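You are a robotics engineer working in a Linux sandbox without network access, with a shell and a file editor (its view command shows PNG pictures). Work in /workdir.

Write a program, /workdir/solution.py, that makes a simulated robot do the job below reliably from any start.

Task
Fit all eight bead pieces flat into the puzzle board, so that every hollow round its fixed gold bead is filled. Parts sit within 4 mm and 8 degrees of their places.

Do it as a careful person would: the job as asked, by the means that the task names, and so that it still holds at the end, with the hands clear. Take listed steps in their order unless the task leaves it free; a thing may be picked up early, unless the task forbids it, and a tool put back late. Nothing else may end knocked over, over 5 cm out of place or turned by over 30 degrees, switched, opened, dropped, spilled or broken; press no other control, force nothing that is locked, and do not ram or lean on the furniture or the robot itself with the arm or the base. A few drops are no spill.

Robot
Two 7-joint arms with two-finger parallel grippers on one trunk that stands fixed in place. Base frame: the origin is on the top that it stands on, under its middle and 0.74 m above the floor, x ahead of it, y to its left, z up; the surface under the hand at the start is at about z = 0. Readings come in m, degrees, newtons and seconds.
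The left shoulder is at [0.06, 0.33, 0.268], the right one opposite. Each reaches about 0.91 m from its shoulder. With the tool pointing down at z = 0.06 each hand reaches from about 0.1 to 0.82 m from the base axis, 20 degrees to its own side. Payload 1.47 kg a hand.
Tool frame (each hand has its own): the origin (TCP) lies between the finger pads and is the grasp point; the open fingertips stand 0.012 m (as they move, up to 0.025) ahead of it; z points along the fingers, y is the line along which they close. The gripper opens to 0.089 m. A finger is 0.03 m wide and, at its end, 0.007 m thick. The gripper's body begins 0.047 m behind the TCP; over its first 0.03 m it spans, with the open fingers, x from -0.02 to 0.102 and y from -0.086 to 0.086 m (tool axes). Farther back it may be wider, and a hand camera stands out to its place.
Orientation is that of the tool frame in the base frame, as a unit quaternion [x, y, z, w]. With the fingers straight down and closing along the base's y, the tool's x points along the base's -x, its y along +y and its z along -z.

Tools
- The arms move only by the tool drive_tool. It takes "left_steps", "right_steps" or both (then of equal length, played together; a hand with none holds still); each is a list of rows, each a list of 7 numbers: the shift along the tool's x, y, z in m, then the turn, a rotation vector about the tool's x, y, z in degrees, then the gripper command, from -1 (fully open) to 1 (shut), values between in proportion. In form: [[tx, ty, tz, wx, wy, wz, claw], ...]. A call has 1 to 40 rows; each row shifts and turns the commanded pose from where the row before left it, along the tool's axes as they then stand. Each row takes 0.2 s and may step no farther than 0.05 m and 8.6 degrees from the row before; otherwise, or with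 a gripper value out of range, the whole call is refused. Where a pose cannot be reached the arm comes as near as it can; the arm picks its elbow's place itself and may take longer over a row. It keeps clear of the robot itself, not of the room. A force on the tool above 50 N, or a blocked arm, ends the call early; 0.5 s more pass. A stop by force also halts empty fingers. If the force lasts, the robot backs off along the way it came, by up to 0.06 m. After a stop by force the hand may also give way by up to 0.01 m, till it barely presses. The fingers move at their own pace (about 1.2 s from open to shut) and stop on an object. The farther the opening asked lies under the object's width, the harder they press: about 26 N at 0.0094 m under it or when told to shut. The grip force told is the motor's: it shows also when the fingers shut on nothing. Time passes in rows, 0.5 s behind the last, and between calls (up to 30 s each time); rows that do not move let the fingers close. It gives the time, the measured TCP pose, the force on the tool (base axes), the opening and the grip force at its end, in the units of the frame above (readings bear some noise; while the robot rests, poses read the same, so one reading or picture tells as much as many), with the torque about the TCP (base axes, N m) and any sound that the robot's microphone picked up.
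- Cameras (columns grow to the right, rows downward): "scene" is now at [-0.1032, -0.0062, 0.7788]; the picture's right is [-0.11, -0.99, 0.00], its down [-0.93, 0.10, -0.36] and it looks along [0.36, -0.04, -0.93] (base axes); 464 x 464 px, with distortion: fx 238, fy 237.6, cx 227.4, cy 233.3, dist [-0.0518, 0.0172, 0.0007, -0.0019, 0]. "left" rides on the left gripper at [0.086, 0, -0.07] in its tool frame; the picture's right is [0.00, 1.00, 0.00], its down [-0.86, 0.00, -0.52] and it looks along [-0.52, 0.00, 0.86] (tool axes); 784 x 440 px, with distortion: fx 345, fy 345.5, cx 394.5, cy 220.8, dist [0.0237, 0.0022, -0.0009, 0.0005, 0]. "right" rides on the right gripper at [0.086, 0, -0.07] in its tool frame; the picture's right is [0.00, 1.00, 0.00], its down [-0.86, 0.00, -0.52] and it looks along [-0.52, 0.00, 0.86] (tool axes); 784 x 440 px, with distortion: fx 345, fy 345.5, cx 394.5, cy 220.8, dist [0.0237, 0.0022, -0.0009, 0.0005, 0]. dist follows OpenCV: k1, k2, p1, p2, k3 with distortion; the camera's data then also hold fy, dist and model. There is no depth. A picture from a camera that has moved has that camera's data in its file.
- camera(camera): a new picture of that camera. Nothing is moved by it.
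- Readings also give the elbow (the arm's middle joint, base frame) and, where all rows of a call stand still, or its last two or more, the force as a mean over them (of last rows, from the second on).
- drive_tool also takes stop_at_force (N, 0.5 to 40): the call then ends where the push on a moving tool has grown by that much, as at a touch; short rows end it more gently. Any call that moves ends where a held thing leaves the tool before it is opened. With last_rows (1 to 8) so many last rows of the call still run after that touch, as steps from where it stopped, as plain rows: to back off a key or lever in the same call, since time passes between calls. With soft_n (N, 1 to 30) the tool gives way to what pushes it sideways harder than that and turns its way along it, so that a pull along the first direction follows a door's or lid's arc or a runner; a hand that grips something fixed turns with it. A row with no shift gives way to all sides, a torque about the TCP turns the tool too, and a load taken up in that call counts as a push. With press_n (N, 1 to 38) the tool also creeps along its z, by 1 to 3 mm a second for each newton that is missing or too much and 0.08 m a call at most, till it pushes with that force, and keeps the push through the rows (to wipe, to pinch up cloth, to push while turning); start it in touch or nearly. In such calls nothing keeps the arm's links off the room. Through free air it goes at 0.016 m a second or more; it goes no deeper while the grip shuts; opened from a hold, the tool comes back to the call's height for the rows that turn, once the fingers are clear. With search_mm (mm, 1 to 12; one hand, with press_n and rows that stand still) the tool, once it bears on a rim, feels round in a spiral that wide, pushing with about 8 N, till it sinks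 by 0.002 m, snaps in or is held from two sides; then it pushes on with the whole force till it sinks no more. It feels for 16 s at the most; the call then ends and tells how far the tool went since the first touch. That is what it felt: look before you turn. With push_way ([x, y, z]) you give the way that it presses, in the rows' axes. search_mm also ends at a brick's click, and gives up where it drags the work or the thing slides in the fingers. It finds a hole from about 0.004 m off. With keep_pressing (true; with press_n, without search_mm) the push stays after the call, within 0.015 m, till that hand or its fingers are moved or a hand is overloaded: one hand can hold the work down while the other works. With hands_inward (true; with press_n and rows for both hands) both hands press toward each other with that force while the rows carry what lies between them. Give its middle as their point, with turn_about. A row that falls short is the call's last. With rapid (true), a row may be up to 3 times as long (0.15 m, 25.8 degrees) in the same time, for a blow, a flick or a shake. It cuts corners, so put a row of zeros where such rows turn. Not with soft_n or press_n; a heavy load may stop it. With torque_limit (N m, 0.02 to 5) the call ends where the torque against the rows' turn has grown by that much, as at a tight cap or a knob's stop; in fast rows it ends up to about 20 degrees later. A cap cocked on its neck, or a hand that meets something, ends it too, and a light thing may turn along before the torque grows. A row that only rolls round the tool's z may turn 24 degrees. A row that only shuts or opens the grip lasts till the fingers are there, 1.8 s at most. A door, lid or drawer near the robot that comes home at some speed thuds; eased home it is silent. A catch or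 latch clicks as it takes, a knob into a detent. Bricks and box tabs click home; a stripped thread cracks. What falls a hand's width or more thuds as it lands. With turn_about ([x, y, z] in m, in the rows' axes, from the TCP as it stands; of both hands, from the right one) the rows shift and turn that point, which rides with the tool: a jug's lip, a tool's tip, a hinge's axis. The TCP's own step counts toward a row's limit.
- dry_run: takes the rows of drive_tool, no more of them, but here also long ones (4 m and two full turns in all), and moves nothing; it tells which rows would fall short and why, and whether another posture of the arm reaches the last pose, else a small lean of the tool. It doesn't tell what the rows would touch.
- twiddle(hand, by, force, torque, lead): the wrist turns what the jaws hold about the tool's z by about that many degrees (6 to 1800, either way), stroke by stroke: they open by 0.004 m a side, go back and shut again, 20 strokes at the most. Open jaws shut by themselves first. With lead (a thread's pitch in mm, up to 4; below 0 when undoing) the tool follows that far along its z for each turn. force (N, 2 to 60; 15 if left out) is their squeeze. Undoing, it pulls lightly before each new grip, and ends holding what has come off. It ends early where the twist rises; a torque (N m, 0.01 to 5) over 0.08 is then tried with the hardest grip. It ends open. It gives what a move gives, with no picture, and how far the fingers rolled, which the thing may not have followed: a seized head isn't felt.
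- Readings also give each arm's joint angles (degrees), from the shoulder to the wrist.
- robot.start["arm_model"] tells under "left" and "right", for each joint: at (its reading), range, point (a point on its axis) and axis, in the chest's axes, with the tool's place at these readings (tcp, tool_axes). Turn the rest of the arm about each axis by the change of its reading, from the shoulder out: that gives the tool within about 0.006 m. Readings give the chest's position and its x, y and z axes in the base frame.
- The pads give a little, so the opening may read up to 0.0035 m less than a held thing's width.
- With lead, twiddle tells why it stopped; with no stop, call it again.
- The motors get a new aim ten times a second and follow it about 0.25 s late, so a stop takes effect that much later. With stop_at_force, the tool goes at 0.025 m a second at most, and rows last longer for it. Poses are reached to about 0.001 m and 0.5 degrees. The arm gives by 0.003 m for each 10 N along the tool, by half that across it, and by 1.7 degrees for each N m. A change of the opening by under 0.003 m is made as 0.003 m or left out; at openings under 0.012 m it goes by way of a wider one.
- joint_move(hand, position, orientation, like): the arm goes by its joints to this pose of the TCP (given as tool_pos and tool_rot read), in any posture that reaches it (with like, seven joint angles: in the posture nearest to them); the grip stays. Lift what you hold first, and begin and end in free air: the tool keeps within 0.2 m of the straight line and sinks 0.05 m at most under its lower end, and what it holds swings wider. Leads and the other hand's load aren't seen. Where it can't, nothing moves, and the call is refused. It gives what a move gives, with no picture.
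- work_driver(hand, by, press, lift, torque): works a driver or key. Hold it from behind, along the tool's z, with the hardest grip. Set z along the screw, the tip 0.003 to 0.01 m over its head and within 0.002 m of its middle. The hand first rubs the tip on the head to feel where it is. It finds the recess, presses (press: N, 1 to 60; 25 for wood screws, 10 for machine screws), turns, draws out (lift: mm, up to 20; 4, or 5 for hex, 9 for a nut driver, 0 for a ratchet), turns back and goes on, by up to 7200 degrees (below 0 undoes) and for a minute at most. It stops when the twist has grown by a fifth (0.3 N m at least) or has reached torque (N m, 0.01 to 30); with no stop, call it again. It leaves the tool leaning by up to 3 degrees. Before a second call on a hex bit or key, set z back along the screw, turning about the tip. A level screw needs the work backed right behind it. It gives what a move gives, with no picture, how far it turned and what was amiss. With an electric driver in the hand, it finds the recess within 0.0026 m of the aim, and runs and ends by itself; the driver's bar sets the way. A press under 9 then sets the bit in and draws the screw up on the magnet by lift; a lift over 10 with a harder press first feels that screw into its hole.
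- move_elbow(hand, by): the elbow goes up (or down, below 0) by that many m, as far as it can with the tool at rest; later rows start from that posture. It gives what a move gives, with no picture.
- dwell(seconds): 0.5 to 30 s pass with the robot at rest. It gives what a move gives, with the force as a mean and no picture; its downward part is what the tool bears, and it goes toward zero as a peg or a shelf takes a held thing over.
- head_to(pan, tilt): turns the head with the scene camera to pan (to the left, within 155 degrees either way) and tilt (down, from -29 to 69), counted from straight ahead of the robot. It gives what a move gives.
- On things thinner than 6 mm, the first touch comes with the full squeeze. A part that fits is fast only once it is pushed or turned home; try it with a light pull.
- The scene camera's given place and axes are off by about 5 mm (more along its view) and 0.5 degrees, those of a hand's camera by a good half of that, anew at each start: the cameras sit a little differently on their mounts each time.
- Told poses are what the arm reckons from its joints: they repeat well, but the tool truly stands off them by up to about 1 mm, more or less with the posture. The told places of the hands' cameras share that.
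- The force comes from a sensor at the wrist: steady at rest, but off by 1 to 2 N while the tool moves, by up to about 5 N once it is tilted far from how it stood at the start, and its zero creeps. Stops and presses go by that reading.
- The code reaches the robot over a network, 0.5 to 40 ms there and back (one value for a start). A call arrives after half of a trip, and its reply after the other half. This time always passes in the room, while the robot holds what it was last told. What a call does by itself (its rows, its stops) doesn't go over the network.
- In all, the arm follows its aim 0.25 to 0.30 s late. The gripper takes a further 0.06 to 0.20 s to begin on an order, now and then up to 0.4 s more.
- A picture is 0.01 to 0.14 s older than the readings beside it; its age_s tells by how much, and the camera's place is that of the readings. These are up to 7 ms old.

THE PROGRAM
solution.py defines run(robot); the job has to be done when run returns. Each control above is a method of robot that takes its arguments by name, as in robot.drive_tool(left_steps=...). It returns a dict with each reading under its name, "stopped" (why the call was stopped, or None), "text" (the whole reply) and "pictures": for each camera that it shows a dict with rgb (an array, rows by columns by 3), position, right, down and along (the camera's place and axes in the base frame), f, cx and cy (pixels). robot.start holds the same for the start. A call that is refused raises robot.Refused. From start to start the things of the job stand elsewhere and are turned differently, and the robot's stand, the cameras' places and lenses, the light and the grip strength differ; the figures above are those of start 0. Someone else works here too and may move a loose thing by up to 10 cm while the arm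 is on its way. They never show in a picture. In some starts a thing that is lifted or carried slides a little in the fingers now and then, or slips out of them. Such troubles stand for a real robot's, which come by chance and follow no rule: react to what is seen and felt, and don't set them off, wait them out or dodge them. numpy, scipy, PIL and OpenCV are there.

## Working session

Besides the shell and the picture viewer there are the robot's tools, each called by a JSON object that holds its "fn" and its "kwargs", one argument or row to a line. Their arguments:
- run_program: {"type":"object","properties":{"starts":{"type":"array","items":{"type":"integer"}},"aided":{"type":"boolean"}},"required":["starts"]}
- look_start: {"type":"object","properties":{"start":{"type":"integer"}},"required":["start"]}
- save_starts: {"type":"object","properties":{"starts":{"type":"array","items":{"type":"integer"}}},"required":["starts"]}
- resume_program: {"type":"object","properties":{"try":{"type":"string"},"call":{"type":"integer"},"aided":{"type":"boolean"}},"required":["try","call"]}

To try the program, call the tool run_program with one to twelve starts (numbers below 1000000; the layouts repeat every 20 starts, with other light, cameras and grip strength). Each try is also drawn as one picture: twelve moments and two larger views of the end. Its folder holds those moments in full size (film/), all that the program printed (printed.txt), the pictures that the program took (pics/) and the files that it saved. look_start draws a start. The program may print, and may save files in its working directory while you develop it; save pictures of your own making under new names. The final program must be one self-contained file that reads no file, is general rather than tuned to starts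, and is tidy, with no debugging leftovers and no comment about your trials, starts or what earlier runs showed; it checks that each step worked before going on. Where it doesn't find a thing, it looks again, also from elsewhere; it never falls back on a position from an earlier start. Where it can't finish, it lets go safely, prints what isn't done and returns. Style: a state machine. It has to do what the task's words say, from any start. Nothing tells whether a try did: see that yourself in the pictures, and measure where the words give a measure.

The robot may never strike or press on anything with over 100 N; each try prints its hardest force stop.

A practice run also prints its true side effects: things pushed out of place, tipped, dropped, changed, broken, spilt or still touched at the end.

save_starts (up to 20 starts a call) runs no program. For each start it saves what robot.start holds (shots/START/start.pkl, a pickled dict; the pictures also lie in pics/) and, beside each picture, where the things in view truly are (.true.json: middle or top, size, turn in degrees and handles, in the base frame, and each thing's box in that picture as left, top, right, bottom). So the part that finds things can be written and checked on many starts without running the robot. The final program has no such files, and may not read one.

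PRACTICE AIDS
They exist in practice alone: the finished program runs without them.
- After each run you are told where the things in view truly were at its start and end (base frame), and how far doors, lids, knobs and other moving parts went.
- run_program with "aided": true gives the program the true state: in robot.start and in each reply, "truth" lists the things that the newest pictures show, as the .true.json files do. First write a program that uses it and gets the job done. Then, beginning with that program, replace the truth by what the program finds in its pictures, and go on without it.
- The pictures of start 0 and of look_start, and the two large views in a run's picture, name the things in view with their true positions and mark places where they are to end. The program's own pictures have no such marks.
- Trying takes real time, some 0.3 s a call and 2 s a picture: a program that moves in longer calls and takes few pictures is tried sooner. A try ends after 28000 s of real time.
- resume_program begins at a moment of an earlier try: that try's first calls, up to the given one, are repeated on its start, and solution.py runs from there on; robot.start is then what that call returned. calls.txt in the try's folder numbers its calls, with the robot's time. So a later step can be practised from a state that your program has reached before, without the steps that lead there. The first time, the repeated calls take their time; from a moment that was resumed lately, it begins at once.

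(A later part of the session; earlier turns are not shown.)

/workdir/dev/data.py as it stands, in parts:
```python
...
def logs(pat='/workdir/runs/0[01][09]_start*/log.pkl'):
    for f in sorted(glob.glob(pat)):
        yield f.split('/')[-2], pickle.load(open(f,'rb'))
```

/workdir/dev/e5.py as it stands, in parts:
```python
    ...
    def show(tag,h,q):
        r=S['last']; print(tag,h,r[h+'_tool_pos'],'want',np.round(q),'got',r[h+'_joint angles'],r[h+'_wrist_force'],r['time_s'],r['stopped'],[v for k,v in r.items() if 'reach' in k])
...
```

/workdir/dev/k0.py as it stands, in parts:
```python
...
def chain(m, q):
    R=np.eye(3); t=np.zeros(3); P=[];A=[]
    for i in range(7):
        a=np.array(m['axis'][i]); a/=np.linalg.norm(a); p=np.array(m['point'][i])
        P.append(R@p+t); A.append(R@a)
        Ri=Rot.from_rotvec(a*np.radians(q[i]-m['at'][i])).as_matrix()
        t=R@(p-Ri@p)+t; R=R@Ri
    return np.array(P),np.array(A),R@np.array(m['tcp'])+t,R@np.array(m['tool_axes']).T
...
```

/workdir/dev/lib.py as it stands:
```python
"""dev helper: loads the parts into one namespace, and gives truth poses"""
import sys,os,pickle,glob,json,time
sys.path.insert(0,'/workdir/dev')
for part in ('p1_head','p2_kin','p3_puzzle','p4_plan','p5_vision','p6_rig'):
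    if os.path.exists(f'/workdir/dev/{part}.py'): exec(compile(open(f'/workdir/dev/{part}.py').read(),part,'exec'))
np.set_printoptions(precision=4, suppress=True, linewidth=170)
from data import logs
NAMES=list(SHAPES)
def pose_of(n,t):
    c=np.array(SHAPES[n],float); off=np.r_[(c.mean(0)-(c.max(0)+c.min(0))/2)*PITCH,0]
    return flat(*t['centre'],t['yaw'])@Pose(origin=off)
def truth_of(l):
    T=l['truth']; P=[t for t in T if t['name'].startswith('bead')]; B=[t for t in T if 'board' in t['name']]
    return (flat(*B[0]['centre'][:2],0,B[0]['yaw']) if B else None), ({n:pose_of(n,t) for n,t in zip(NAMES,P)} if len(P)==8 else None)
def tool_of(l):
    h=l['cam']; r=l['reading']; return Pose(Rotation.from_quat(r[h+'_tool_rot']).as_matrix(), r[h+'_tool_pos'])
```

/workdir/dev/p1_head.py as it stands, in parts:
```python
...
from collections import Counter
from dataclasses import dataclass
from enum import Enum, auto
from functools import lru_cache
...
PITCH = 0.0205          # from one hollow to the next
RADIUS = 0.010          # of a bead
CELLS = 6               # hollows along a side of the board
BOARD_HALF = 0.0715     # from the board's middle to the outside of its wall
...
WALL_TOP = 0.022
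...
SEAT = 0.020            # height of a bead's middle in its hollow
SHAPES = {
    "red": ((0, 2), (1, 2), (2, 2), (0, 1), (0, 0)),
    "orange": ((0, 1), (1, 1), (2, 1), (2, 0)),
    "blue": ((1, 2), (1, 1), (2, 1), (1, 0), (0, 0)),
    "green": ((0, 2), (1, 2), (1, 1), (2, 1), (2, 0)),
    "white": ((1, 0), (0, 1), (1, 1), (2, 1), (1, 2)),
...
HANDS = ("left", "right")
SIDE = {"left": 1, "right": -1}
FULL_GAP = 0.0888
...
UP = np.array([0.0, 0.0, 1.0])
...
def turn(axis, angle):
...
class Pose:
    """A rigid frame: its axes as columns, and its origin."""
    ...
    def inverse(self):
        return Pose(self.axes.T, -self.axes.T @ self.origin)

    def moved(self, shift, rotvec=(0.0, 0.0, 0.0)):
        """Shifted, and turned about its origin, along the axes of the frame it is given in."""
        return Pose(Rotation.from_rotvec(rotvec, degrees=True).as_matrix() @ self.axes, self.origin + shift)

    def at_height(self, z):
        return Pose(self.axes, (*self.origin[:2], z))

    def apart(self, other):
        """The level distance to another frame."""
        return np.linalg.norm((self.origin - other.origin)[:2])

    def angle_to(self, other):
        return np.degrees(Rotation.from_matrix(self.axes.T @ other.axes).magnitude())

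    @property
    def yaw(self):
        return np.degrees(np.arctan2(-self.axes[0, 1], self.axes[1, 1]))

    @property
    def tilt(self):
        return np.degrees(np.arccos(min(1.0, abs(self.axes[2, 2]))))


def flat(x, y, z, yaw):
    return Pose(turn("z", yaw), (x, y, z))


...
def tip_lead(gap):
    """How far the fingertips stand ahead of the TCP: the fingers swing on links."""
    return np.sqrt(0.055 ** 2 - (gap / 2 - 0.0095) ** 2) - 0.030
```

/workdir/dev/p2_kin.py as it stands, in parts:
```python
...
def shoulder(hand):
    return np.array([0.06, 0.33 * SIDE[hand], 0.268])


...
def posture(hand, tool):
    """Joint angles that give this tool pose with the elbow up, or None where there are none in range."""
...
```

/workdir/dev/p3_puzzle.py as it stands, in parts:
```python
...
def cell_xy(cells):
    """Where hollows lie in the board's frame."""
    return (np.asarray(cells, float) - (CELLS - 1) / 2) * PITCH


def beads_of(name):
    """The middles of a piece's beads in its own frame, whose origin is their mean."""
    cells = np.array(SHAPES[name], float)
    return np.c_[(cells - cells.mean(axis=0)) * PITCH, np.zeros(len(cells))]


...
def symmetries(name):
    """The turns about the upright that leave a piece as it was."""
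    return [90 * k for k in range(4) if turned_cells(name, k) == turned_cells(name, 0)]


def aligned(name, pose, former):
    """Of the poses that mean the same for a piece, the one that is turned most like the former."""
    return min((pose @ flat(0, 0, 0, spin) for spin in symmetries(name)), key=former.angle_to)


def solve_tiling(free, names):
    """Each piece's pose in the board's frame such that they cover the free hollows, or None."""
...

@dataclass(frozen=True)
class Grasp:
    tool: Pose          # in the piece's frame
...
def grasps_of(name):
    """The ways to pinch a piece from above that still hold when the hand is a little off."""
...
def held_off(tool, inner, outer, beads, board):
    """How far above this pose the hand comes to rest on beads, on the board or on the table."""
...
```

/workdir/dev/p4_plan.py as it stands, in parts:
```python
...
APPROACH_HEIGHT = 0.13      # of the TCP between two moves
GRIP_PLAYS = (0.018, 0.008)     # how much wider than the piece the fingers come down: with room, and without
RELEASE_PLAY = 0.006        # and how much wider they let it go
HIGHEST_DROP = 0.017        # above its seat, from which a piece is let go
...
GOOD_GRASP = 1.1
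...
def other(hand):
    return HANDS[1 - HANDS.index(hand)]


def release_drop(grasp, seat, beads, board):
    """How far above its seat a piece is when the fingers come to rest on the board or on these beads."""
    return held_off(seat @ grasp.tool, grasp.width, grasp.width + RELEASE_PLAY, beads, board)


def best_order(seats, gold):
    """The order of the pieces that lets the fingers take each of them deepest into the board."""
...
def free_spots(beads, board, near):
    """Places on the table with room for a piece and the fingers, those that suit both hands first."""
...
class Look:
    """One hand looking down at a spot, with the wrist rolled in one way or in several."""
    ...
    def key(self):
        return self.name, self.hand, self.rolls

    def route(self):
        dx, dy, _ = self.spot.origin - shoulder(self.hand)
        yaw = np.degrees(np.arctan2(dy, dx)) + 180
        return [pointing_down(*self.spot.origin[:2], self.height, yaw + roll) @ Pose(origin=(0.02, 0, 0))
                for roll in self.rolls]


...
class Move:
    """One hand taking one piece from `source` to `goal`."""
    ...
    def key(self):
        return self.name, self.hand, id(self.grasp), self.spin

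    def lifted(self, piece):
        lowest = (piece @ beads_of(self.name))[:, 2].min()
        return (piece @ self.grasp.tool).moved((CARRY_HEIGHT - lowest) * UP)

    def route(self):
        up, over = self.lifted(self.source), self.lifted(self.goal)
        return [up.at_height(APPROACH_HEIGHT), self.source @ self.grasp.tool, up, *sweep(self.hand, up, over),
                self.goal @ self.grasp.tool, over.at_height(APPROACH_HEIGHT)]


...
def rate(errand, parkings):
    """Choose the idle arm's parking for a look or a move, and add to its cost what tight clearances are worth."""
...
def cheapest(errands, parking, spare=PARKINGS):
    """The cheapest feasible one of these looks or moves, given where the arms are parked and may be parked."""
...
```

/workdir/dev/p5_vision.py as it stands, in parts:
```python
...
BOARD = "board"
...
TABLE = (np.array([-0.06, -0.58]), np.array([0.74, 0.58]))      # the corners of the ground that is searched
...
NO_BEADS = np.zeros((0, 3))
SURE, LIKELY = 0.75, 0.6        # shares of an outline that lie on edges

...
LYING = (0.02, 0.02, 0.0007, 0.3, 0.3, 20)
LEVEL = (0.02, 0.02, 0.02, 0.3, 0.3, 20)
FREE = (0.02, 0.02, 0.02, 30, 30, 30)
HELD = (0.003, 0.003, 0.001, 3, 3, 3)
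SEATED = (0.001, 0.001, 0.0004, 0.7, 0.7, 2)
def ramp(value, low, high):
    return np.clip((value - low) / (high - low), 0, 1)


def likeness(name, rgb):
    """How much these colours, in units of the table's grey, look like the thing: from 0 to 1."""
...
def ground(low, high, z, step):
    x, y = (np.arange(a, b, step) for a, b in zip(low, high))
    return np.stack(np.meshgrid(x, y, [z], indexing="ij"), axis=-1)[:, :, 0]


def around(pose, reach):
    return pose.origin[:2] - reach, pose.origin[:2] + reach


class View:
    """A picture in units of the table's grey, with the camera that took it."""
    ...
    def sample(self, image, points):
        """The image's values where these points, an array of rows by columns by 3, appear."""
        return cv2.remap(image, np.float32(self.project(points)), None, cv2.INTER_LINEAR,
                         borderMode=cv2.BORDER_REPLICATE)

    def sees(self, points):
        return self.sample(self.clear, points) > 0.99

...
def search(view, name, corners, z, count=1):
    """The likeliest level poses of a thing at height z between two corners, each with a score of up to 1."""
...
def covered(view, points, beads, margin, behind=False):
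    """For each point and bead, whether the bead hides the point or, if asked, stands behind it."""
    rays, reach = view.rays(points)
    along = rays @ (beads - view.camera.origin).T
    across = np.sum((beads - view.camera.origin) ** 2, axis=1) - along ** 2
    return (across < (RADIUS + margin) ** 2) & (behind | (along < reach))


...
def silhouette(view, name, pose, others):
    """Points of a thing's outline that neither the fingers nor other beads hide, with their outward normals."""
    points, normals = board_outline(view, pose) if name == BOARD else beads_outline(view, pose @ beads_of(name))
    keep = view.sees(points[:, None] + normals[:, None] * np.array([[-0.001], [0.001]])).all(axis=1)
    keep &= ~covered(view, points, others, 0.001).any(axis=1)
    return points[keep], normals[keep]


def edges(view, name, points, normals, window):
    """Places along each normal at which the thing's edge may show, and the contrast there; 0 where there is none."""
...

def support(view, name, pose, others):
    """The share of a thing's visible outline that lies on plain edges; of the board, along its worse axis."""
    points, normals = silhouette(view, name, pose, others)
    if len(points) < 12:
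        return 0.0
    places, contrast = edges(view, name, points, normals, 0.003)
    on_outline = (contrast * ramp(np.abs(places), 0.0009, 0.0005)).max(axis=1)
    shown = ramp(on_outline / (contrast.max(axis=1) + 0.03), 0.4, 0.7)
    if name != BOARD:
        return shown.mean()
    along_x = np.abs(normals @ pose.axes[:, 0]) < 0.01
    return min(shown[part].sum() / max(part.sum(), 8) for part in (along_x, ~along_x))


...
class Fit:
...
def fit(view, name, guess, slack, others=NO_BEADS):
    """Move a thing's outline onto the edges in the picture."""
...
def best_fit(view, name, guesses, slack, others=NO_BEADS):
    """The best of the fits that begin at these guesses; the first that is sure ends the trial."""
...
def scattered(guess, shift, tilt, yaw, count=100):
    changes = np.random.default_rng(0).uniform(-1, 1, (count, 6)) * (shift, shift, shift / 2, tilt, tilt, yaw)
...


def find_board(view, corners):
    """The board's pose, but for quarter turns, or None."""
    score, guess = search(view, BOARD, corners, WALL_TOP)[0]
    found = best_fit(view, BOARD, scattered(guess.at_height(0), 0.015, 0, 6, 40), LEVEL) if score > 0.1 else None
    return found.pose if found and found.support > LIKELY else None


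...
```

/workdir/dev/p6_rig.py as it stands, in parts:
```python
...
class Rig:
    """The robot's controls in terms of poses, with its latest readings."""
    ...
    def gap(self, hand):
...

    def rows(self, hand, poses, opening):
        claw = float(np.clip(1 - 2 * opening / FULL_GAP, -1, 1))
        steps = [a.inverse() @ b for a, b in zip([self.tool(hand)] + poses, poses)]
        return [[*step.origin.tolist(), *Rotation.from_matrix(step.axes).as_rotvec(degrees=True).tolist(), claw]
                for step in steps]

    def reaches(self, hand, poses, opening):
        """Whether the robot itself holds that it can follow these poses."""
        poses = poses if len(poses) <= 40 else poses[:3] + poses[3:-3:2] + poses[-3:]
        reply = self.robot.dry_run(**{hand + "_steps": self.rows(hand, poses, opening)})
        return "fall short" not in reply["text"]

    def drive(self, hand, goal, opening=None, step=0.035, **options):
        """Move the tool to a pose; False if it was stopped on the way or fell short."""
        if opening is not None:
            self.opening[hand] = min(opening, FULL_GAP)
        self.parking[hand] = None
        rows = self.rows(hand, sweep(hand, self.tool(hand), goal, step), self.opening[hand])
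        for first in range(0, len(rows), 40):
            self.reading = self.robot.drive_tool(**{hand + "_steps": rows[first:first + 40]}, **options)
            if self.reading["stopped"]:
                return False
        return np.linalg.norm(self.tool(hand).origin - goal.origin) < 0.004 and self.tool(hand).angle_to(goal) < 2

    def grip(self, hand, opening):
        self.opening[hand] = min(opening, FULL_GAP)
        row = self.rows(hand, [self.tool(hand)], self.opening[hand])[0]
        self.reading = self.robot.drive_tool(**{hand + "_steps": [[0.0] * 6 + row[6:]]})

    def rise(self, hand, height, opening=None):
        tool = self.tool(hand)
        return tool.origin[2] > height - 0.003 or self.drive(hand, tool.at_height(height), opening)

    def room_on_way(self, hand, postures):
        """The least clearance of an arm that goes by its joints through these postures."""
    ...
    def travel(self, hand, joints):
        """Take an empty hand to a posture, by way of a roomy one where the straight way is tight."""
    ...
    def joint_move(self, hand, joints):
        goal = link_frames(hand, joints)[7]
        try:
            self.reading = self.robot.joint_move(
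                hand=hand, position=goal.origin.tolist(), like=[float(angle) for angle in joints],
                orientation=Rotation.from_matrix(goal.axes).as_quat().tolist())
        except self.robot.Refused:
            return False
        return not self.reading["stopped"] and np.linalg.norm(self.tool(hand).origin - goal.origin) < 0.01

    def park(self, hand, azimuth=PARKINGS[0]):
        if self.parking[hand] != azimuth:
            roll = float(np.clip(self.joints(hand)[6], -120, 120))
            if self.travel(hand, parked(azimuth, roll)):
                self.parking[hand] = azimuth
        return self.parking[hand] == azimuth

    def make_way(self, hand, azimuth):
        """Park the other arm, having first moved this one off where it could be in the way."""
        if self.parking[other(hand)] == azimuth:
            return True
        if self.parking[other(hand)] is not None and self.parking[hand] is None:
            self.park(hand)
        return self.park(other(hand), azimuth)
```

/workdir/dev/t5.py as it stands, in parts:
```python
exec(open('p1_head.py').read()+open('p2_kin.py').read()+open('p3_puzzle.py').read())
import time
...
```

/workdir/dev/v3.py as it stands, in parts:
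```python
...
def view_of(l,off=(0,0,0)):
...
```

```bash
cd /workdir/dev
python - <<'EOF'
s=open('p1_head.py').read()
s=s.replace('''    @property
    def yaw(self):''','''    def levelled(self):
        """With a slight tilt taken out."""
        return self.moved(0, np.degrees(np.cross(self.axes[:, 2], UP)) * np.sign(self.axes[2, 2]))

    @property
    def yaw(self):''')
open('p1_head.py','w').write(s)

s=open('p5_vision.py').read()
s=s.replace("SURE, LIKELY = 0.75, 0.6        # shares of an outline that lie on edges","SURE, LIKELY, FAINT = 0.75, 0.6, 0.35       # shares of an outline that lie on edges")
old=s[s.index("def support(view"):s.index("@dataclass\nclass Fit")]
new='''def colour_shares(view, name, middles, others):
    """For each bead, the share of its visible face that has the named colour; NaN where little of it is visible."""
    face = ground((-0.006, -0.006), (0.0061, 0.0061), 0.0, 0.002).reshape(-1, 3) @ view.camera.axes.T
    points = middles[:, None] + face
    visible = view.sees(points) & ~covered(view, points, others, 0.001).any(axis=2)
    shares = (likeness(name, view.sample(view.rgb, points)) * visible).sum(axis=1) / np.maximum(visible.sum(axis=1), 1)
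    return np.where(visible.mean(axis=1) > 0.3, shares, np.nan)


def support(view, name, pose, others):
    """The share of a thing's visible outline that lies on plain edges.

    The board counts by its worse axis, and a piece only as far as all its beads have its colour.
    """
    points, normals = silhouette(view, name, pose, others)
    if len(points) < 12:
        return 0.0
    places, contrast = edges(view, name, points, normals, 0.003)
    on_outline = (contrast * ramp(np.abs(places), 0.0009, 0.0005)).max(axis=1)
    shown = ramp(on_outline / (contrast.max(axis=1) + 0.03), 0.4, 0.7)
    if name == BOARD:
        along_x = np.abs(normals @ pose.axes[:, 0]) < 0.01
        return min(shown[part].sum() / max(part.sum(), 8) for part in (along_x, ~along_x))
    worst = np.nanmin([1.0, *colour_shares(view, name, pose @ beads_of(name), others)])
    return shown.mean() * ramp(worst, 0.1, 0.35)


'''
s=s.replace(old,new)
old=s[s.index("def find_board"):]
new='''def find_board(view, corners, slack, others=NO_BEADS):
    """The best fit of the board between two corners, but for quarter turns."""
    score, guess = search(view, BOARD, corners, WALL_TOP)[0]
    if score < 0.1:
        return Fit(guess, 0.0)
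    return best_fit(view, BOARD, scattered(guess.at_height(0), 0.015, 0, 6, 40), slack, others)


def find_gold(view, board):
    """The hollow in which the gold bead plainly shows, or None."""
    cells = list(itertools.product(range(CELLS), repeat=2))
    middles = board @ np.c_[cell_xy(cells), np.full(len(cells), SEAT)]
    shares = np.nan_to_num(colour_shares(view, "gold", middles, NO_BEADS))
    second, first = np.sort(shares)[-2:]
    return cells[shares.argmax()] if first > 0.25 and first > 2 * second else None


def find_lying(view, name, corners):
    """The best fit of a piece that lies level at about the table's height."""
    found = Fit(None, 0.0)
    for score, guess in search(view, name, corners, RADIUS, 2):
        if score > 0.35 and found.support < SURE:
            found = best_fit(view, name, scattered(guess, 0.007, 0, 45 if name == "black" else 15), LEVEL)
    return found


def find_on_table(view, name, corners):
    """The pose of a piece that lies flat on the table, or None."""
    found = find_lying(view, name, corners)
    if found.support < SURE or abs(found.pose.origin[2] - RADIUS) > 0.004:
        return None
    return fit(view, name, found.pose.at_height(RADIUS), LYING).pose.levelled()


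def find_piece(view, name, corners, others):
    """The pose of a piece on the table or, it may be aslant, on the board or on other pieces; or None."""
    pose = find_on_table(view, name, corners)
    if pose is not None:
        return pose
    guesses = [guess for z in (0.015, 0.025, 0.035) for score, guess in search(view, name, corners, z, 2) if score > 0.05]
    if not guesses:
        return None
    trials = itertools.chain(*zip(*(scattered(guess, 0.008, 25, 25, 60) for guess in guesses)))
    found = best_fit(view, name, trials, FREE, others)
    return found.pose if found.support > LIKELY else None


def shows_seated(view, name, seat, others):
    """Whether a piece shows in its seat, and about as well there as raised or tilted."""
    there = fit(view, name, seat, SEATED, others).support
    return there > 0.5 and all(fit(view, name, guess, FREE, others).support < there + 0.17
                               for guess in scattered(seat, 0.004, 15, 3, 8))


'''
s=s.replace(old,new)
open('p5_vision.py','w').write(s)

s=open('p6_rig.py').read()
s=s.replace('''    def rows(self, hand, poses, opening):''','''    def holds(self, hand):
        return self.opening[hand] == 0 and self.gap(hand) > RADIUS

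    def picture(self, camera):
        return self.robot.camera(camera=camera)["pictures"][camera]

    def rows(self, hand, poses, opening):''')
s=s.replace('''        reply = self.robot.dry_run(**{hand + "_steps": self.rows(hand, poses, opening)})
        return "fall short" not in reply["text"]
''','''        try:
            return "fall short" not in self.robot.dry_run(**{hand + "_steps": self.rows(hand, poses, opening)})["text"]
        except self.robot.Refused:
            return False

    def call(self, control, **arguments):
        """Work one of the controls that move an arm; False if it was refused or stopped."""
        try:
            self.reading = control(**arguments)
        except self.robot.Refused:
            return False
        return not self.reading["stopped"]
''')
old=s[s.index("        for first in range(0, len(rows), 40):"):s.index("    def rise(")]
new='''        for first in range(0, len(rows), 40):
            if not self.call(self.robot.drive_tool, **{hand + "_steps": rows[first:first + 40]}, **options):
                return False
        return np.linalg.norm(self.tool(hand).origin - goal.origin) < 0.004 and self.tool(hand).angle_to(goal) < 2

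    def lower(self, hand, goal, step, force):
        """Move the tool gently down to a pose, or till it touches; how far above that pose it ends."""
        self.drive(hand, goal, step=step, stop_at_force=force)
        return self.tool(hand).origin[2] - goal.origin[2]

    def grip(self, hand, opening):
        self.opening[hand] = min(opening, FULL_GAP)
        row = self.rows(hand, [self.tool(hand)], self.opening[hand])[0]
        self.call(self.robot.drive_tool, **{hand + "_steps": [[0.0] * 6 + row[6:]]})

'''
s=s.replace(old,new)
s=s.replace('''    def rise(self, hand, height, opening=None):
        tool = self.tool(hand)
        return tool.origin[2] > height - 0.003 or self.drive(hand, tool.at_height(height), opening)
''','''    def rise(self, hand, height):
        tool = self.tool(hand)
        return tool.origin[2] > height - 0.003 or self.drive(hand, tool.at_height(height))

    def withdraw(self, hand, opening, height=APPROACH_HEIGHT):
        """Let go, come straight up and open wide."""
        self.grip(hand, opening)
        self.rise(hand, height)
        self.grip(hand, FULL_GAP)
''')
old=s[s.index("        try:\n            self.reading = self.robot.joint_move("):s.index("    def park(")]
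new='''        moved = self.call(self.robot.joint_move, hand=hand, position=goal.origin.tolist(), like=joints.tolist(),
                          orientation=Rotation.from_matrix(goal.axes).as_quat().tolist())
        return moved and np.linalg.norm(self.tool(hand).origin - goal.origin) < 0.01

'''
s=s.replace(old,new)
s=s.replace('''    def make_way(self''','''    def park_both(self):
        for hand in sorted(HANDS, key=lambda hand: self.parking[hand] is not None):
            self.park(hand)

    def make_way(self''')
s=s.rstrip()+'''

    def start(self, errand):
        """Take a hand to where a look or a move begins, with the other arm out of its way."""
        joints = posture(errand.hand, errand.route()[0])
        return self.make_way(errand.hand, errand.parking) and self.travel(errand.hand, joints)


'''
open('p6_rig.py','w').write(s)
s=open('p1_head.py').read().replace("from dataclasses import dataclass\n","from dataclasses import dataclass, replace\n"); open('p1_head.py','w').write(s)
EOF
cat > p7_job.py <<'EOF'
# ---------------------------------------------------------------- the job

MOST_TRIES = 20             # spent on one piece, on the board or on one hand's camera
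LOOKOUTS = (-55, -20, 30)   # where a hand stands to search the table: azimuths about its shoulder, outward
SWINGS = ((-75, 0, 75), (-50, 0, 50), (0, 50, 100), (0, -50, -100), (45, 90, 135), (-45, -90, -135))


class State(Enum):
    CHOOSE = auto()
    SURVEY = auto()
    CALIBRATE = auto()
    INSPECT = auto()
    APPROACH = auto()
    PICK = auto()
    CARRY = auto()
    INSERT = auto()
    CHECK = auto()
    PRESS = auto()
    SET_DOWN = auto()
    RECOVER = auto()
    FINISH = auto()


class Job:
    """The state machine. Each state is a method of the same name that returns the next state."""

    def __init__(self, robot):
        self.rig = Rig(robot)
        self.offsets = {}           # of each hand's camera from its told place, in the tool's axes
        self.where = {}             # the board and the loose pieces, as last seen
        self.misses = []            # things, and the spots at which a close look did not find them
        self.gold = None            # the gold bead's hollow
        self.oriented = False       # whether the board's frame is known to have the gold bead there
        self.seats = {}             # in the board's frame
        self.order = list(SHAPES)
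        self.seated = set()
        self.board_in_doubt = True
        self.tries = Counter()      # by thing or hand
        self.presses = Counter()    # by piece
        self.worn = Counter()       # how often each look was used, and each move failed
        self.errand = None          # the look or move under way

    def run(self):
        state = State.CHOOSE
        while state is not None:
            state = getattr(self, state.name.lower())()

    # ------------------------------------------------------------ what is known

    @property
    def board(self):
        return self.where.get(BOARD)

    def seat(self, name, spin=0):
        return self.board @ self.seats[name] @ flat(0, 0, 0, spin)

    def loose(self):
        return [name for name in self.order if name in self.where]

    def missing(self):
        return [name for name in (BOARD, *self.order)
                if name not in self.where and name not in self.seated and self.tries[name] < MOST_TRIES]

    def hands(self):
        return [hand for hand in HANDS if hand in self.offsets or self.tries[hand] < MOST_TRIES]

    def on_board(self, name):
        beads = self.board.inverse() @ self.where[name] @ beads_of(name)
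        return np.abs(beads[:, :2]).max(axis=1).min() < BOARD_HALF

    def nearly_seated(self, name):
        seat = self.seat(name)
        pose = aligned(name, self.where[name], seat)
        return np.linalg.norm((pose @ beads_of(name) - seat @ beads_of(name))[:, :2], axis=1).max() < 0.008

    def beads(self, but=None):
        """The middles of all the beads whose places are known, but for those of one piece."""
        poses = {**{name: self.where[name] for name in self.loose()}, **{name: self.seat(name) for name in self.seated}}
        gold = self.board @ np.r_[cell_xy(self.gold), SEAT] if self.gold else NO_BEADS
        return np.vstack([gold] + [pose @ beads_of(name) for name, pose in poses.items() if name != but])

    def lose(self, name):
        self.misses.append((name, self.where.pop(name)))

    # ------------------------------------------------------------ looking

    def look(self, hand):
        tool = self.rig.tool(hand)
        return View(self.rig.picture(hand), tool.axes @ self.offsets.get(hand, np.zeros(3)), tool, self.rig.gap(hand))

    def wide_views(self):
        """The table as the head sees it with the arms parked, and then as the hands see it from high up."""
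        self.rig.park_both()
        yield View(self.rig.picture("scene"))
        for hand, azimuth in itertools.product(HANDS, LOOKOUTS):
            spot = Pose(origin=shoulder(hand) + turn("z", SIDE[hand] * azimuth) @ (0.38, 0, 0))
            look = cheapest([Look(hand, None, spot, (0,), height=0.28)], self.rig.parking)
            if look and self.rig.start(look):
                yield self.look(hand)

    def see_board(self, view, hiding):
        """Bring the board's pose up to date; False if it does not show, or has moved and hides its gold bead."""
        found = fit(view, BOARD, self.board, LYING, hiding)
        if found.support < LIKELY:
            elsewhere = find_board(view, around(self.board, 0.13), LYING, hiding)
            found = elsewhere if elsewhere.support > LIKELY else found
        if found.support < FAINT:
            return False
        pose = found.pose.levelled().at_height(0)
        if not self.oriented or pose.apart(self.board) > 0.01 or pose.angle_to(self.board) > 10:
            self.gold = self.gold or find_gold(view, pose)
            turns = [pose @ flat(0, 0, 0, 90 * quarters) for quarters in range(4)]
            pose = next((turned for turned in turns if self.gold and find_gold(view, turned) == self.gold), None)
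        self.oriented = pose is not None
        if self.oriented:
            self.where[BOARD] = pose
        return self.oriented

    def see_hold(self, view):
        """Measure how the piece sits in the fingers; False if it does not show there."""
        move = self.errand
        tool = self.rig.tool(move.hand)
        guess = tool @ move.grasp.tool.inverse()
        found = fit(view, move.name, guess, HELD)
        if found.support < LIKELY:
            found = best_fit(view, move.name, scattered(guess, 0.008, 30, 8), FREE)
        if found.support < LIKELY or not self.rig.holds(move.hand):
            return False
        piece = found.pose if found.pose.tilt > 4 else found.pose.levelled()
        move.grasp = Grasp(piece.inverse() @ tool, self.rig.gap(move.hand), move.grasp.flaw)
        return True

    def see_goal(self, view):
        """Bring the held piece's goal in the board up to date; False if the board does not show."""
        move = self.errand
        held = self.rig.tool(move.hand) @ move.grasp.tool.inverse()
        if not self.see_board(view, np.vstack([self.beads(), held @ beads_of(move.name)])):
            self.board_in_doubt = True
            return False
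        move.goal = self.seat(move.name, move.spin)
        return True

    def see_on_board(self, view, name):
        """Find out whether a piece is in its seat, elsewhere on or near the board, or not there."""
        self.seated.discard(name)
        self.where.pop(name, None)
        if shows_seated(view, name, self.seat(name), self.beads()):
            self.seated.add(name)
        else:
            pose = find_piece(view, name, around(self.board, 0.11), self.beads())
            self.where.update({name: pose} if pose else {})

    # ------------------------------------------------------------ planning

    def effort(self, hand):
        return 0.3 if self.rig.parking[hand] else 0.0

    def unworn(self, errands, wear):
        """These errands with a surcharge for earlier uses, in a list."""
        return [replace(errand, cost=errand.cost + wear * self.worn[errand.key]) for errand in errands]

    def plan_look(self, name, spot):
        looks = [Look(hand, name, spot, (roll,), self.effort(hand) + abs(roll) / 300)
                 for hand in self.hands() for roll in range(-120, 121, 30)]
        return cheapest(self.unworn(looks, 0.7), self.rig.parking)

    def opening_for(self, name, source, grasp):
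        """The widest opening with which the fingers have room to come down round a piece, or None."""
        tool, beads = source @ grasp.tool, self.beads(but=name)
        if tool.axes[2, 2] > -0.7 or abs(tool.axes[2, 1]) > 0.45:
            return None
        return next((grasp.width + play for play in GRIP_PLAYS
                     if held_off(tool, grasp.width, grasp.width + play + 0.002, beads, self.board) < 0.002), None)

    def drop(self, move):
        """How far above its goal the piece will be when the fingers can go no deeper."""
        return release_drop(move.grasp, move.goal, self.beads(but=move.name), self.board)

    def plan_transfer(self, name, source, goals, worst_flaw):
        """The best move of a piece to one of these goals, each of them a pose with its spin; or None."""
        moves = []
        for grasp in grasps_of(name):
            opening = self.opening_for(name, source, grasp) if grasp.flaw < worst_flaw else None
            for goal, spin in goals if opening else ():
                cramped = opening < grasp.width + GRIP_PLAYS[0]
                move = Move(None, name, grasp, opening, source, goal, grasp.flaw + cramped, spin)
                drop = self.drop(move)
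                cost = move.cost + 250 * drop + 4 * abs((source @ grasp.tool).axes[2, 1])
                if drop < HIGHEST_DROP:
                    moves += [replace(move, hand=hand, cost=cost + self.effort(hand)) for hand in self.hands()]
        return cheapest(self.unworn([move for move in moves if self.worn[move.key] < 2], 2), self.rig.parking)

    def plan_move(self, name):
        """A move into the board or, where that has no good grasp, to a place on the table from which it has."""
        source, beads = self.where[name], self.beads(but=name)
        seats = [(self.seat(name, spin), spin) for spin in symmetries(name)]
        blocked = np.linalg.norm(((self.seat(name) @ beads_of(name))[:, None] - beads)[..., :2], axis=2).min() < 0.016
        spots = [[spot @ flat(0, 0, 0, yaw) for yaw in (0, 90, 180, 270)] for spot in free_spots(beads, self.board, source)]
        for worst_flaw in () if blocked else (GOOD_GRASP, np.inf):
            move = self.plan_transfer(name, source, seats, worst_flaw)
            for turns in spots if move is None else ():
                goals = [(goal, None) for goal in turns if self.plan_transfer(name, goal, seats, worst_flaw)]
                move = move or self.plan_transfer(name, source, goals, np.inf)
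                if move:
                    break
            if move:
                return move
        if self.on_board(name):
            return self.plan_transfer(name, source, [(goal, None) for turns in spots for goal in turns], np.inf)
        return None

    def can_finish(self, move):
        """Whether a move can be made with the other arm left where it is."""
        return rate(move, [self.rig.parking[other(move.hand)]]) < np.inf and self.drop(move) < HIGHEST_DROP

    def begin(self, errand, state):
        self.errand = errand
        if errand.hand not in self.offsets:
            return State.CALIBRATE
        self.tries[errand.name] += 1
        return state

    def give_up_move(self, wear):
        self.worn[self.errand.key] += wear
        return State.CHOOSE

    # ------------------------------------------------------------ states

    def choose(self):
        """Decide what to do next. Both hands are empty here."""
        if self.board is None:
            return State.SURVEY if BOARD in self.missing() else State.FINISH
        if self.board_in_doubt:
            look = self.plan_look(BOARD, self.board) if self.tries[BOARD] < MOST_TRIES else None
            return self.begin(look, State.INSPECT) if look else State.FINISH
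        if self.missing():
            return State.SURVEY
        for name in sorted(self.loose(), key=lambda name: not self.on_board(name)):
            if self.tries[name] < MOST_TRIES:
                if self.nearly_seated(name) and self.presses[name] < 2:
                    highest = max(self.where[name] @ beads_of(name), key=lambda bead: bead[2])
                    look = self.plan_look(name, Pose(origin=highest))
                    if look:
                        return self.begin(look, State.PRESS)
                move = self.plan_move(name)
                if move:
                    return self.begin(move, State.APPROACH)
        return State.FINISH

    def survey(self):
        """Search the table for all that is missing, from one place after another till it plainly shows."""
        wanted, best = self.missing(), {}
        for view in self.wide_views():
            for name in wanted:
                for score, pose in search(view, name, TABLE, WALL_TOP if name == BOARD else RADIUS, 3):
                    behind_arm = pose.origin[0] < 0.12 and abs(pose.origin[1]) > 0.36
                    doubts = behind_arm + sum(thing == name and pose.apart(spot) < 0.03 for thing, spot in self.misses)
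                    best[name] = max(best.get(name, (0.0, None)), (score * 0.6 ** doubts, pose), key=lambda hint: hint[0])
            if all(best[name][0] > (0.5 if name == BOARD else 0.75) for name in wanted):
                break
        for name in wanted:
            score, pose = best[name]
            self.tries[name] += 1 if score > 0.1 else MOST_TRIES // 3
            if score > 0.1:
                self.where[name] = pose.at_height(0) if name == BOARD else pose
        if BOARD in wanted:
            self.oriented, self.board_in_doubt = False, True
        return State.CHOOSE

    def calibrate(self):
        """Find how far a hand's camera sits off its told place, from how a thing seems to move as the wrist rolls."""
        hand = self.errand.hand
        self.tries[hand] += 1
        names = [BOARD] + [name for name in self.loose() if not self.on_board(name)]
        looks = [Look(hand, name, self.where[name], rolls, 0.3 * rank + (name != BOARD))
                 for name in names for rank, rolls in enumerate(SWINGS)]
        look = cheapest(self.unworn(looks, 0.7), self.rig.parking)
        if look is None:
            self.tries[hand] = MOST_TRIES
            return State.CHOOSE
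        self.worn[look.key] += 1
        if not self.rig.start(look):
            return State.CHOOSE
        slopes, places, corners = [], [], around(look.spot, 0.13)
        for tool in look.route():
            self.rig.drive(hand, tool)
            view = self.look(hand)
            found = find_board(view, corners, LEVEL) if look.name == BOARD else find_lying(view, look.name, corners)
            if found.support < LIKELY:
                self.lose(look.name)
                return State.CHOOSE
            slopes.append(np.c_[np.eye(3, 2), -self.rig.tool(hand).axes])
            places.append(found.pose.origin - look.spot.origin)
        slopes, places = np.vstack(slopes), np.concatenate(places)
        solution = np.linalg.lstsq(slopes, places, rcond=None)[0]
        if np.abs(slopes @ solution - places).max() < 0.002 and np.linalg.norm(solution[2:]) < 0.025:
            self.offsets[hand] = solution[2:]
        return State.CHOOSE

    def inspect(self):
        """Look the board over: where it lies, how the pieces go into it and which of them are there."""
        look = self.errand
        self.worn[look.key] += 1
        if not self.rig.start(look):
            return State.CHOOSE
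        view = self.look(look.hand)
        if not self.see_board(view, self.beads() if self.oriented else NO_BEADS):
            self.lose(BOARD)
            return State.CHOOSE
        if self.board.apart(look.spot) > 0.03:
            return State.CHOOSE
        if not self.seats:
            self.seats = solve_tiling(set(itertools.product(range(CELLS), repeat=2)) - {self.gold}, list(SHAPES))
            if not self.seats:
                self.gold, self.oriented = None, False
                return State.CHOOSE
            self.order = best_order(self.seats, np.r_[cell_xy(self.gold), SEAT])
        were_seated = [name for name in self.order if name in self.seated]
        for name in self.order:
            if name not in were_seated and (name not in self.where or self.on_board(name)):
                self.see_on_board(view, name)
        if not any(self.on_board(name) for name in self.loose()):
            for name in were_seated:
                self.see_on_board(view, name)
        self.board_in_doubt = False
        return State.CHOOSE

    def approach(self):
        """Go above the piece, and see that it and its neighbours lie so that the move will work."""
        move = self.errand
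        if not self.rig.start(move):
            return self.give_up_move(1)
        view, corners = self.look(move.hand), around(move.source, 0.13)
        for name in self.loose():
            if name != move.name:
                self.where[name] = find_on_table(view, name, corners) or self.where[name]
        pose = find_piece(view, move.name, corners, self.beads(but=move.name))
        if pose is None:
            self.board_in_doubt = self.on_board(move.name)
            self.lose(move.name)
            return State.CHOOSE
        pose = self.where[move.name] = aligned(move.name, pose, move.source)
        if pose.apart(move.source) > 0.03 or pose.angle_to(move.source) > 25:
            return State.CHOOSE
        move.source, move.opening = pose, self.opening_for(move.name, pose, move.grasp)
        if not move.opening or not self.can_finish(move):
            return State.CHOOSE
        if not self.rig.reaches(move.hand, move.route(), move.opening):
            return self.give_up_move(2)
        return State.PICK

    def pick(self):
        """Look once more from close by, come down round the piece, grip it and lift it."""
        move, rig, hand = self.errand, self.rig, self.errand.hand
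        if not rig.drive(hand, move.lifted(move.source)):
            return self.give_up_move(1)
        slack = LYING if move.source.origin[2] < RADIUS + 0.002 else HELD
        found = fit(self.look(hand), move.name, move.source, slack, self.beads(but=move.name))
        if found.support < LIKELY:
            return self.give_up_move(1)
        move.source = self.where[move.name] = found.pose
        rig.drive(hand, move.lifted(move.source))
        rig.grip(hand, move.opening)
        if rig.lower(hand, move.source @ move.grasp.tool, 0.004, 6) > 0.003:
            rig.withdraw(hand, move.opening)
            self.board_in_doubt = True
            return self.give_up_move(1)
        rig.grip(hand, 0)
        if abs(rig.gap(hand) - move.grasp.width) > 0.004:
            rig.withdraw(hand, max(move.opening, rig.gap(hand) + RELEASE_PLAY))
            return self.give_up_move(1)
        del self.where[move.name]
        return State.CARRY if rig.drive(hand, move.lifted(move.source), step=0.02) else State.RECOVER

    def carry(self):
        """Bring the piece above its goal, following any sliding in the fingers and any shift of the board."""
        move, rig, hand = self.errand, self.rig, self.errand.hand
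        for leg in range(6):
            view = self.look(hand)
            if not self.see_hold(view) or (leg and move.spin is not None and not self.see_goal(view)):
                break
            over, tool = move.lifted(move.goal), rig.tool(hand)
            if leg and over.apart(tool) < 0.003 and over.angle_to(tool) < 5:
                return State.SET_DOWN if move.spin is None else State.INSERT
            if not self.can_finish(replace(move, source=tool @ move.grasp.tool.inverse())) or not rig.drive(hand, over):
                break
        return State.RECOVER

    def insert(self):
        """Lower the piece to just above its seat, aim once more, lower it till it touches and let go."""
        move, rig, hand = self.errand, self.rig, self.errand.hand
        hover = max(self.drop(move) + 0.006, 0.013)
        if rig.lower(hand, (move.goal @ move.grasp.tool).moved(hover * UP), 0.005, 6) > 0.004:
            return State.RECOVER
        view = self.look(hand)
        if not self.see_hold(view) or not self.see_goal(view):
            return State.RECOVER
        home, drop = move.goal @ move.grasp.tool, self.drop(move)
        if home.apart(rig.tool(hand)) > 0.004 or home.angle_to(rig.tool(hand)) > 8:
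            self.tries[move.name] += 1
            risen = rig.rise(hand, move.lifted(move.goal).origin[2])
            return State.CARRY if risen and self.tries[move.name] < MOST_TRIES else State.RECOVER
        rig.drive(hand, home.at_height(rig.tool(hand).origin[2]))
        height = rig.lower(hand, home.moved(-0.003 * UP), 0.001, 3) - 0.003
        if height > max(drop + 0.004, 0.009):
            return State.RECOVER
        rig.withdraw(hand, move.grasp.width + RELEASE_PLAY, 0.085)
        self.where[move.name] = move.goal
        return State.CHECK

    def check(self):
        """See that the piece went home. After the last one, the whole board is looked over."""
        name, view = self.errand.name, self.look(self.errand.hand)
        if self.see_board(view, self.beads()) and shows_seated(view, name, self.seat(name), self.beads(but=name)):
            self.seated.add(name)
            del self.where[name]
        self.board_in_doubt = name not in self.seated or len(self.seated) == len(SHAPES)
        return State.CHOOSE

    def press(self):
        """Push a piece that hangs just above its seat home, with shut fingers on its highest bead."""
        look, rig = self.errand, self.rig
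        self.presses[look.name] += 1
        self.board_in_doubt = True
        if rig.start(look):
            rig.grip(look.hand, 0)
            home = Pose(rig.tool(look.hand).axes, (*look.spot.origin[:2], SEAT + RADIUS + tip_lead(0) - 0.003))
            if rig.drive(look.hand, home.moved((look.spot.origin[2] - SEAT + 0.015) * UP)):
                rig.lower(look.hand, home, 0.001, 8)
            rig.rise(look.hand, APPROACH_HEIGHT)
            rig.grip(look.hand, FULL_GAP)
        return State.CHOOSE

    def set_down(self):
        """Lower the piece till it touches the table and let go."""
        move, rig, hand = self.errand, self.rig, self.errand.hand
        rig.lower(hand, rig.tool(hand).at_height((move.goal @ move.grasp.tool).origin[2] - 0.003), 0.002, 3)
        self.where[move.name] = (rig.tool(hand) @ move.grasp.tool.inverse()).at_height(RADIUS)
        rig.withdraw(hand, rig.gap(hand) + GRIP_PLAYS[0])
        self.worn = Counter({key: count for key, count in self.worn.items() if key[0] != move.name})
        return State.CHOOSE

    def recover(self):
        """After a move went wrong, put the piece aside if it is still held; otherwise see where it fell."""
        move, rig, hand = self.errand, self.rig, self.errand.hand
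        self.board_in_doubt |= rig.tool(hand).apart(self.board) < 0.16
        rig.grip(hand, 0)
        if rig.holds(hand):
            held = rig.tool(hand) @ move.grasp.tool.inverse()
            asides = [replace(move, source=held, goal=Pose(turn("z", yaw) @ held.axes, spot.origin),
                              spin=None, cost=spot.apart(held) + abs(yaw) / 300)
                      for spot in free_spots(self.beads(), self.board, held) for yaw in range(-135, 136, 45)]
            move = self.errand = cheapest(asides, rig.parking, ()) or replace(move, goal=move.source, spin=None)
            over = move.lifted(move.goal).moved(0.02 * UP)
            if rig.rise(hand, over.origin[2]):
                rig.drive(hand, over)
            rig.grip(hand, 0)
            if rig.holds(hand):
                return State.SET_DOWN
        rig.rise(hand, APPROACH_HEIGHT)
        rig.grip(hand, FULL_GAP)
        self.board_in_doubt |= rig.tool(hand).apart(self.board) < 0.16
        pose = find_piece(self.look(hand), move.name, around(rig.tool(hand), 0.15), self.beads())
        self.where.update({move.name: pose} if pose else {})
        return State.CHOOSE

    def finish(self):
        """Take the hands clear and tell how it stands."""
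        self.rig.park_both()
        left = [name for name in SHAPES if name not in self.seated]
        if left:
            print("Not done: these pieces are not seen seated in the board:", ", ".join(left))
        elif self.board_in_doubt:
            print("All eight pieces were put in, but the board could not be looked over at the end.")
        else:
            print("Done: all eight pieces are seated in the board.")


def run(robot):
    Job(robot).run()
EOF
cat > dbg.py <<'EOF'


# ================================================================ DEV ONLY
import pickle as _pk, time as _time, traceback as _tb
LOG=[]
def _p(p): return None if p is None else '(%.4f %.4f %.4f y%.1f t%.1f%s)'%(*p.origin,p.yaw,p.tilt,' FLIP' if p.axes[2,2]<0 else '')
def _pose_of(n,t):
    c=np.array(SHAPES[n],float); off=np.r_[(c.mean(0)-(c.max(0)+c.min(0))/2)*PITCH,0]
    return flat(*t['centre'],t['yaw'])@Pose(origin=off)
class DevJob(Job):
    hook=None
    def run(self):
        rig=self.rig; job=self; self.state=None
        def picture(cam):
            r=rig.robot.camera(camera=cam); p=r['pictures'][cam]; e=job.errand
            q=dict(p); q['rgb']=cv2.imencode('.png',np.ascontiguousarray(p['rgb']))[1]
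            LOG.append(dict(cam=cam,tag=job.state.name,pic=q,reading={k:v for k,v in rig.reading.items() if k not in('pictures','text','truth')},truth=r.get('truth'),
                name=e and e.name,offsets=dict(job.offsets),where={k:(v.axes,v.origin) for k,v in job.where.items()},seated=set(job.seated),gold=job.gold,
                move=(e.grasp.tool.axes,e.grasp.tool.origin,e.goal.axes,e.goal.origin) if isinstance(e,Move) else None))
            return p
        rig.picture=picture
        call=rig.call
        def logged(control,**a):
            try: rig.reading=control(**a)
            except rig.robot.Refused as x: print('    REFUSED',str(x)[:200]); return False
            s=rig.reading['stopped']
            if s and 'stop_at_force' not in a: print('    STOPPED',s,[rig.gap(h) for h in HANDS])
            return not s
        rig.call=logged
        state=State.CHOOSE; line=''
        while state is not None:
            self.state=state; t=_time.process_time(); before=self.errand
            if self.hook: self.hook(state)
            nxt=getattr(self,state.name.lower())(); t=_time.process_time()-t; e=self.errand
            if state==State.CHOOSE:
                if line: print(line)
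                line='%5.0fs #%d %s'%(rig.reading['time_s'],len(LOG),nxt.name)
                if t>1.5: line+='[cpu %.1f]'%t
                if nxt not in(State.SURVEY,State.FINISH):
                    line+=' %s %s p%s'%(e.hand[0],e.name,e.parking)
                    if isinstance(e,Move): line+=' w%.0f f%.1f %s'%(e.grasp.width*1e3,e.grasp.flaw,'' if e.spin is not None else 'RELOC'+_p(e.goal))
                    else: line+=' %s'%(e.rolls,)
            else:
                if t>2.5: line+='[cpu %.1f]'%t
                if state==State.CALIBRATE: line+=' '+str(np.round(self.offsets.get(e.hand,np.zeros(0))*1e3,1))
                if state==State.SURVEY: line+=' missing '+str(self.missing())
                if state==State.INSPECT: line+=' board %s seated %d loose-on %s missing %s'%(_p(self.board),len(self.seated),self.board and [(n,_p(self.where[n])) for n in self.loose() if self.on_board(n)],self.missing())
                if state==State.APPROACH and nxt==State.CHOOSE or state==State.RECOVER: line+=' '+str(_p(self.where.get(e.name)))
                if state==State.CHECK: line+=' ok' if e.name in self.seated else ' NOT SEATED'
                if nxt not in(None,State.CHOOSE): line+=' '+(nxt.name if nxt in(State.RECOVER,State.SET_DOWN) else nxt.name[:2].lower())
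            state=nxt
        print(line,'end %.0fs'%rig.reading['time_s'])
def run(robot):
    try: DevJob(robot).run()
    except Exception: print(_tb.format_exc())
    _pk.dump(LOG,open('log.pkl','wb'))
EOF
cat > build.sh <<'EOF'
#!/bin/bash
# usage: build.sh [extra dev files...]
cd /workdir/dev; cat p1_head.py p2_kin.py p3_puzzle.py p4_plan.py p5_vision.py p6_rig.py p7_job.py "$@" > /tmp/sol.py && python -c "import ast;ast.parse(open('/tmp/sol.py').read())" && cp /tmp/sol.py /workdir/solution.py; wc -l /workdir/solution.py
EOF
chmod +x build.sh; sed -i "s/'p6_rig'):/'p6_rig','p7_job'):/" lib.py; tail -c 50 p3_puzzle.py | od -c | tail -3; ./build.sh dbg.py; python -m pyflakes ../solution.py 2>&1 | head
cat > v9.py <<'EOF'
from v3 import *
# colour shares on true poses, and empty seats
seats=solve_tiling({(x,y) for x in range(6) for y in range(6)}-{(2,4)},NAMES); gold=np.r_[cell_xy((2,4)),SEAT]
def calib(L):
    E={}
    for l in L:
        if l['tag'] not in('high','low'): continue
        B,P=truth_of(l); n=l['name']
        if not P: continue
        f=find_lying(view_of(l),n,around(P[n],0.13))
        if f.support<SURE: print('   NOT FOUND',n,l['tag'],f.support); continue
        E.setdefault(l['cam'],[]).append(tool_of(l).axes.T@(f.pose.origin-P[n].origin))
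    return {h:-np.median(e,axis=0) for h,e in E.items()}
R={}
for run,L in logs():
    if len(L)<10: continue
    C=calib(L); placed=[]; print(run,{h:np.round(c*1e3,1) for h,c in C.items()})
    for l in L:
        if l['tag'] not in('done','over','near','high','low','lifted'): continue
        B,P=truth_of(l); n=l['name']
        if not P or B is None: continue
        v=view_of(l,C[l['cam']])
        others=B@np.vstack([gold]+[seats[m]@beads_of(m) for m in placed])
        R.setdefault(n,[]).append(np.nanmin(colour_shares(v,n,P[n]@beads_of(n),others)))
        if l['tag']=='done':
            placed.append(n); Bf=fit(v,BOARD,B,LYING,others).pose
            g=np.nan_to_num(colour_shares(v,'gold',Bf@np.c_[cell_xy(list(itertools.product(range(6),repeat=2))),np.full(36,SEAT)],NO_BEADS))
            R.setdefault('gold',[]).append(g[16]); R.setdefault('notgold',[]).append(np.delete(g,16).max())
            for m in NAMES:
                oth=Bf@np.vstack([gold]+[seats[k]@beads_of(k) for k in placed if k!=m])
                if m not in placed: R.setdefault('empty '+m,[]).append(fit(v,m,Bf@seats[m],SEATED,oth).support)
                elif m==n: R.setdefault('seated',[]).append(shows_seated(v,m,Bf@seats[m],oth)*1.0)
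for k,a in R.items(): print(k,len(a),np.round(np.percentile(a,[0,2,10,50,90,100]),2))
EOF
python v9.py
```

```text
0000040   n   t   s   [   :   ,       2   ]   )   .   m   a   x   (   )
0000060   )  \n
0000062
1483 /workdir/solution.py
python3.13: No module named pyflakes
009_start8 {'right': array([ 0.8, -2.2, -2.4]), 'left': array([ 2.9, -0.1, -1.3])}
010_start101 {'right': array([ 5.3,  0.2, -3.4]), 'left': array([-1.1,  0.9, -0. ])}
010_start104 {'right': array([ 2.8, -2. ,  1.1]), 'left': array([ 0.5, -1.2, -1.7])}
010_start106 {'left': array([-3. ,  0.8,  2.2]), 'right': array([-0.7,  3.6,  0.3])}
010_start109 {'left': array([-0.2,  0. , -0.4]), 'right': array([-0.6,  0.6,  2.1])}
010_start116 {'left': array([ 4.4,  2.4, -1.7]), 'right': array([-0.7, -0.6, -2.9])}
010_start118 {'left': array([  5.8,  -1.8, -10.4]), 'right': array([ 5. ,  2. , -5.9])}
010_start119 {'left': array([ 1.8,  4.5, -0. ]), 'right': array([ 3.7,  0.8, -4.3])}
black 48 [0.84 0.85 0.89 0.94 0.98 1.  ]
gold 63 [0.51 0.54 0.63 0.78 0.92 0.97]
notgold 63 [0.   0.   0.01 0.07 0.19 0.31]
empty red 31 [0. 0. 0. 0. 0. 0.]
empty orange 39 [0.   0.   0.   0.   0.02 0.1 ]
empty blue 8 [0. 0. 0. 0. 0. 0.]
empty green 47 [0. 0. 0. 0. 0. 0.]
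empty white 55 [0. 0. 0. 0. 0. 0.]
empty purple 16 [0. 0. 0. 0. 0. 0.]
empty pink 28 [0. 0. 0. 0. 0. 0.]
seated 63 [1. 1. 1. 1. 1. 1.]
blue 48 [0.75 0.79 0.86 0.95 0.99 1.  ]
purple 48 [0.8  0.81 0.87 0.94 0.99 1.  ]
pink 42 [0.29 0.31 0.72 0.98 1.   1.  ]
red 48 [0.81 0.83 0.89 0.97 0.99 1.  ]
orange 48 [0.1  0.1  0.26 0.91 0.99 1.  ]
green 48 [0.94 0.94 0.95 0.98 1.   1.  ]
white 48 [0.46 0.5  0.7  0.93 1.   1.  ]
```

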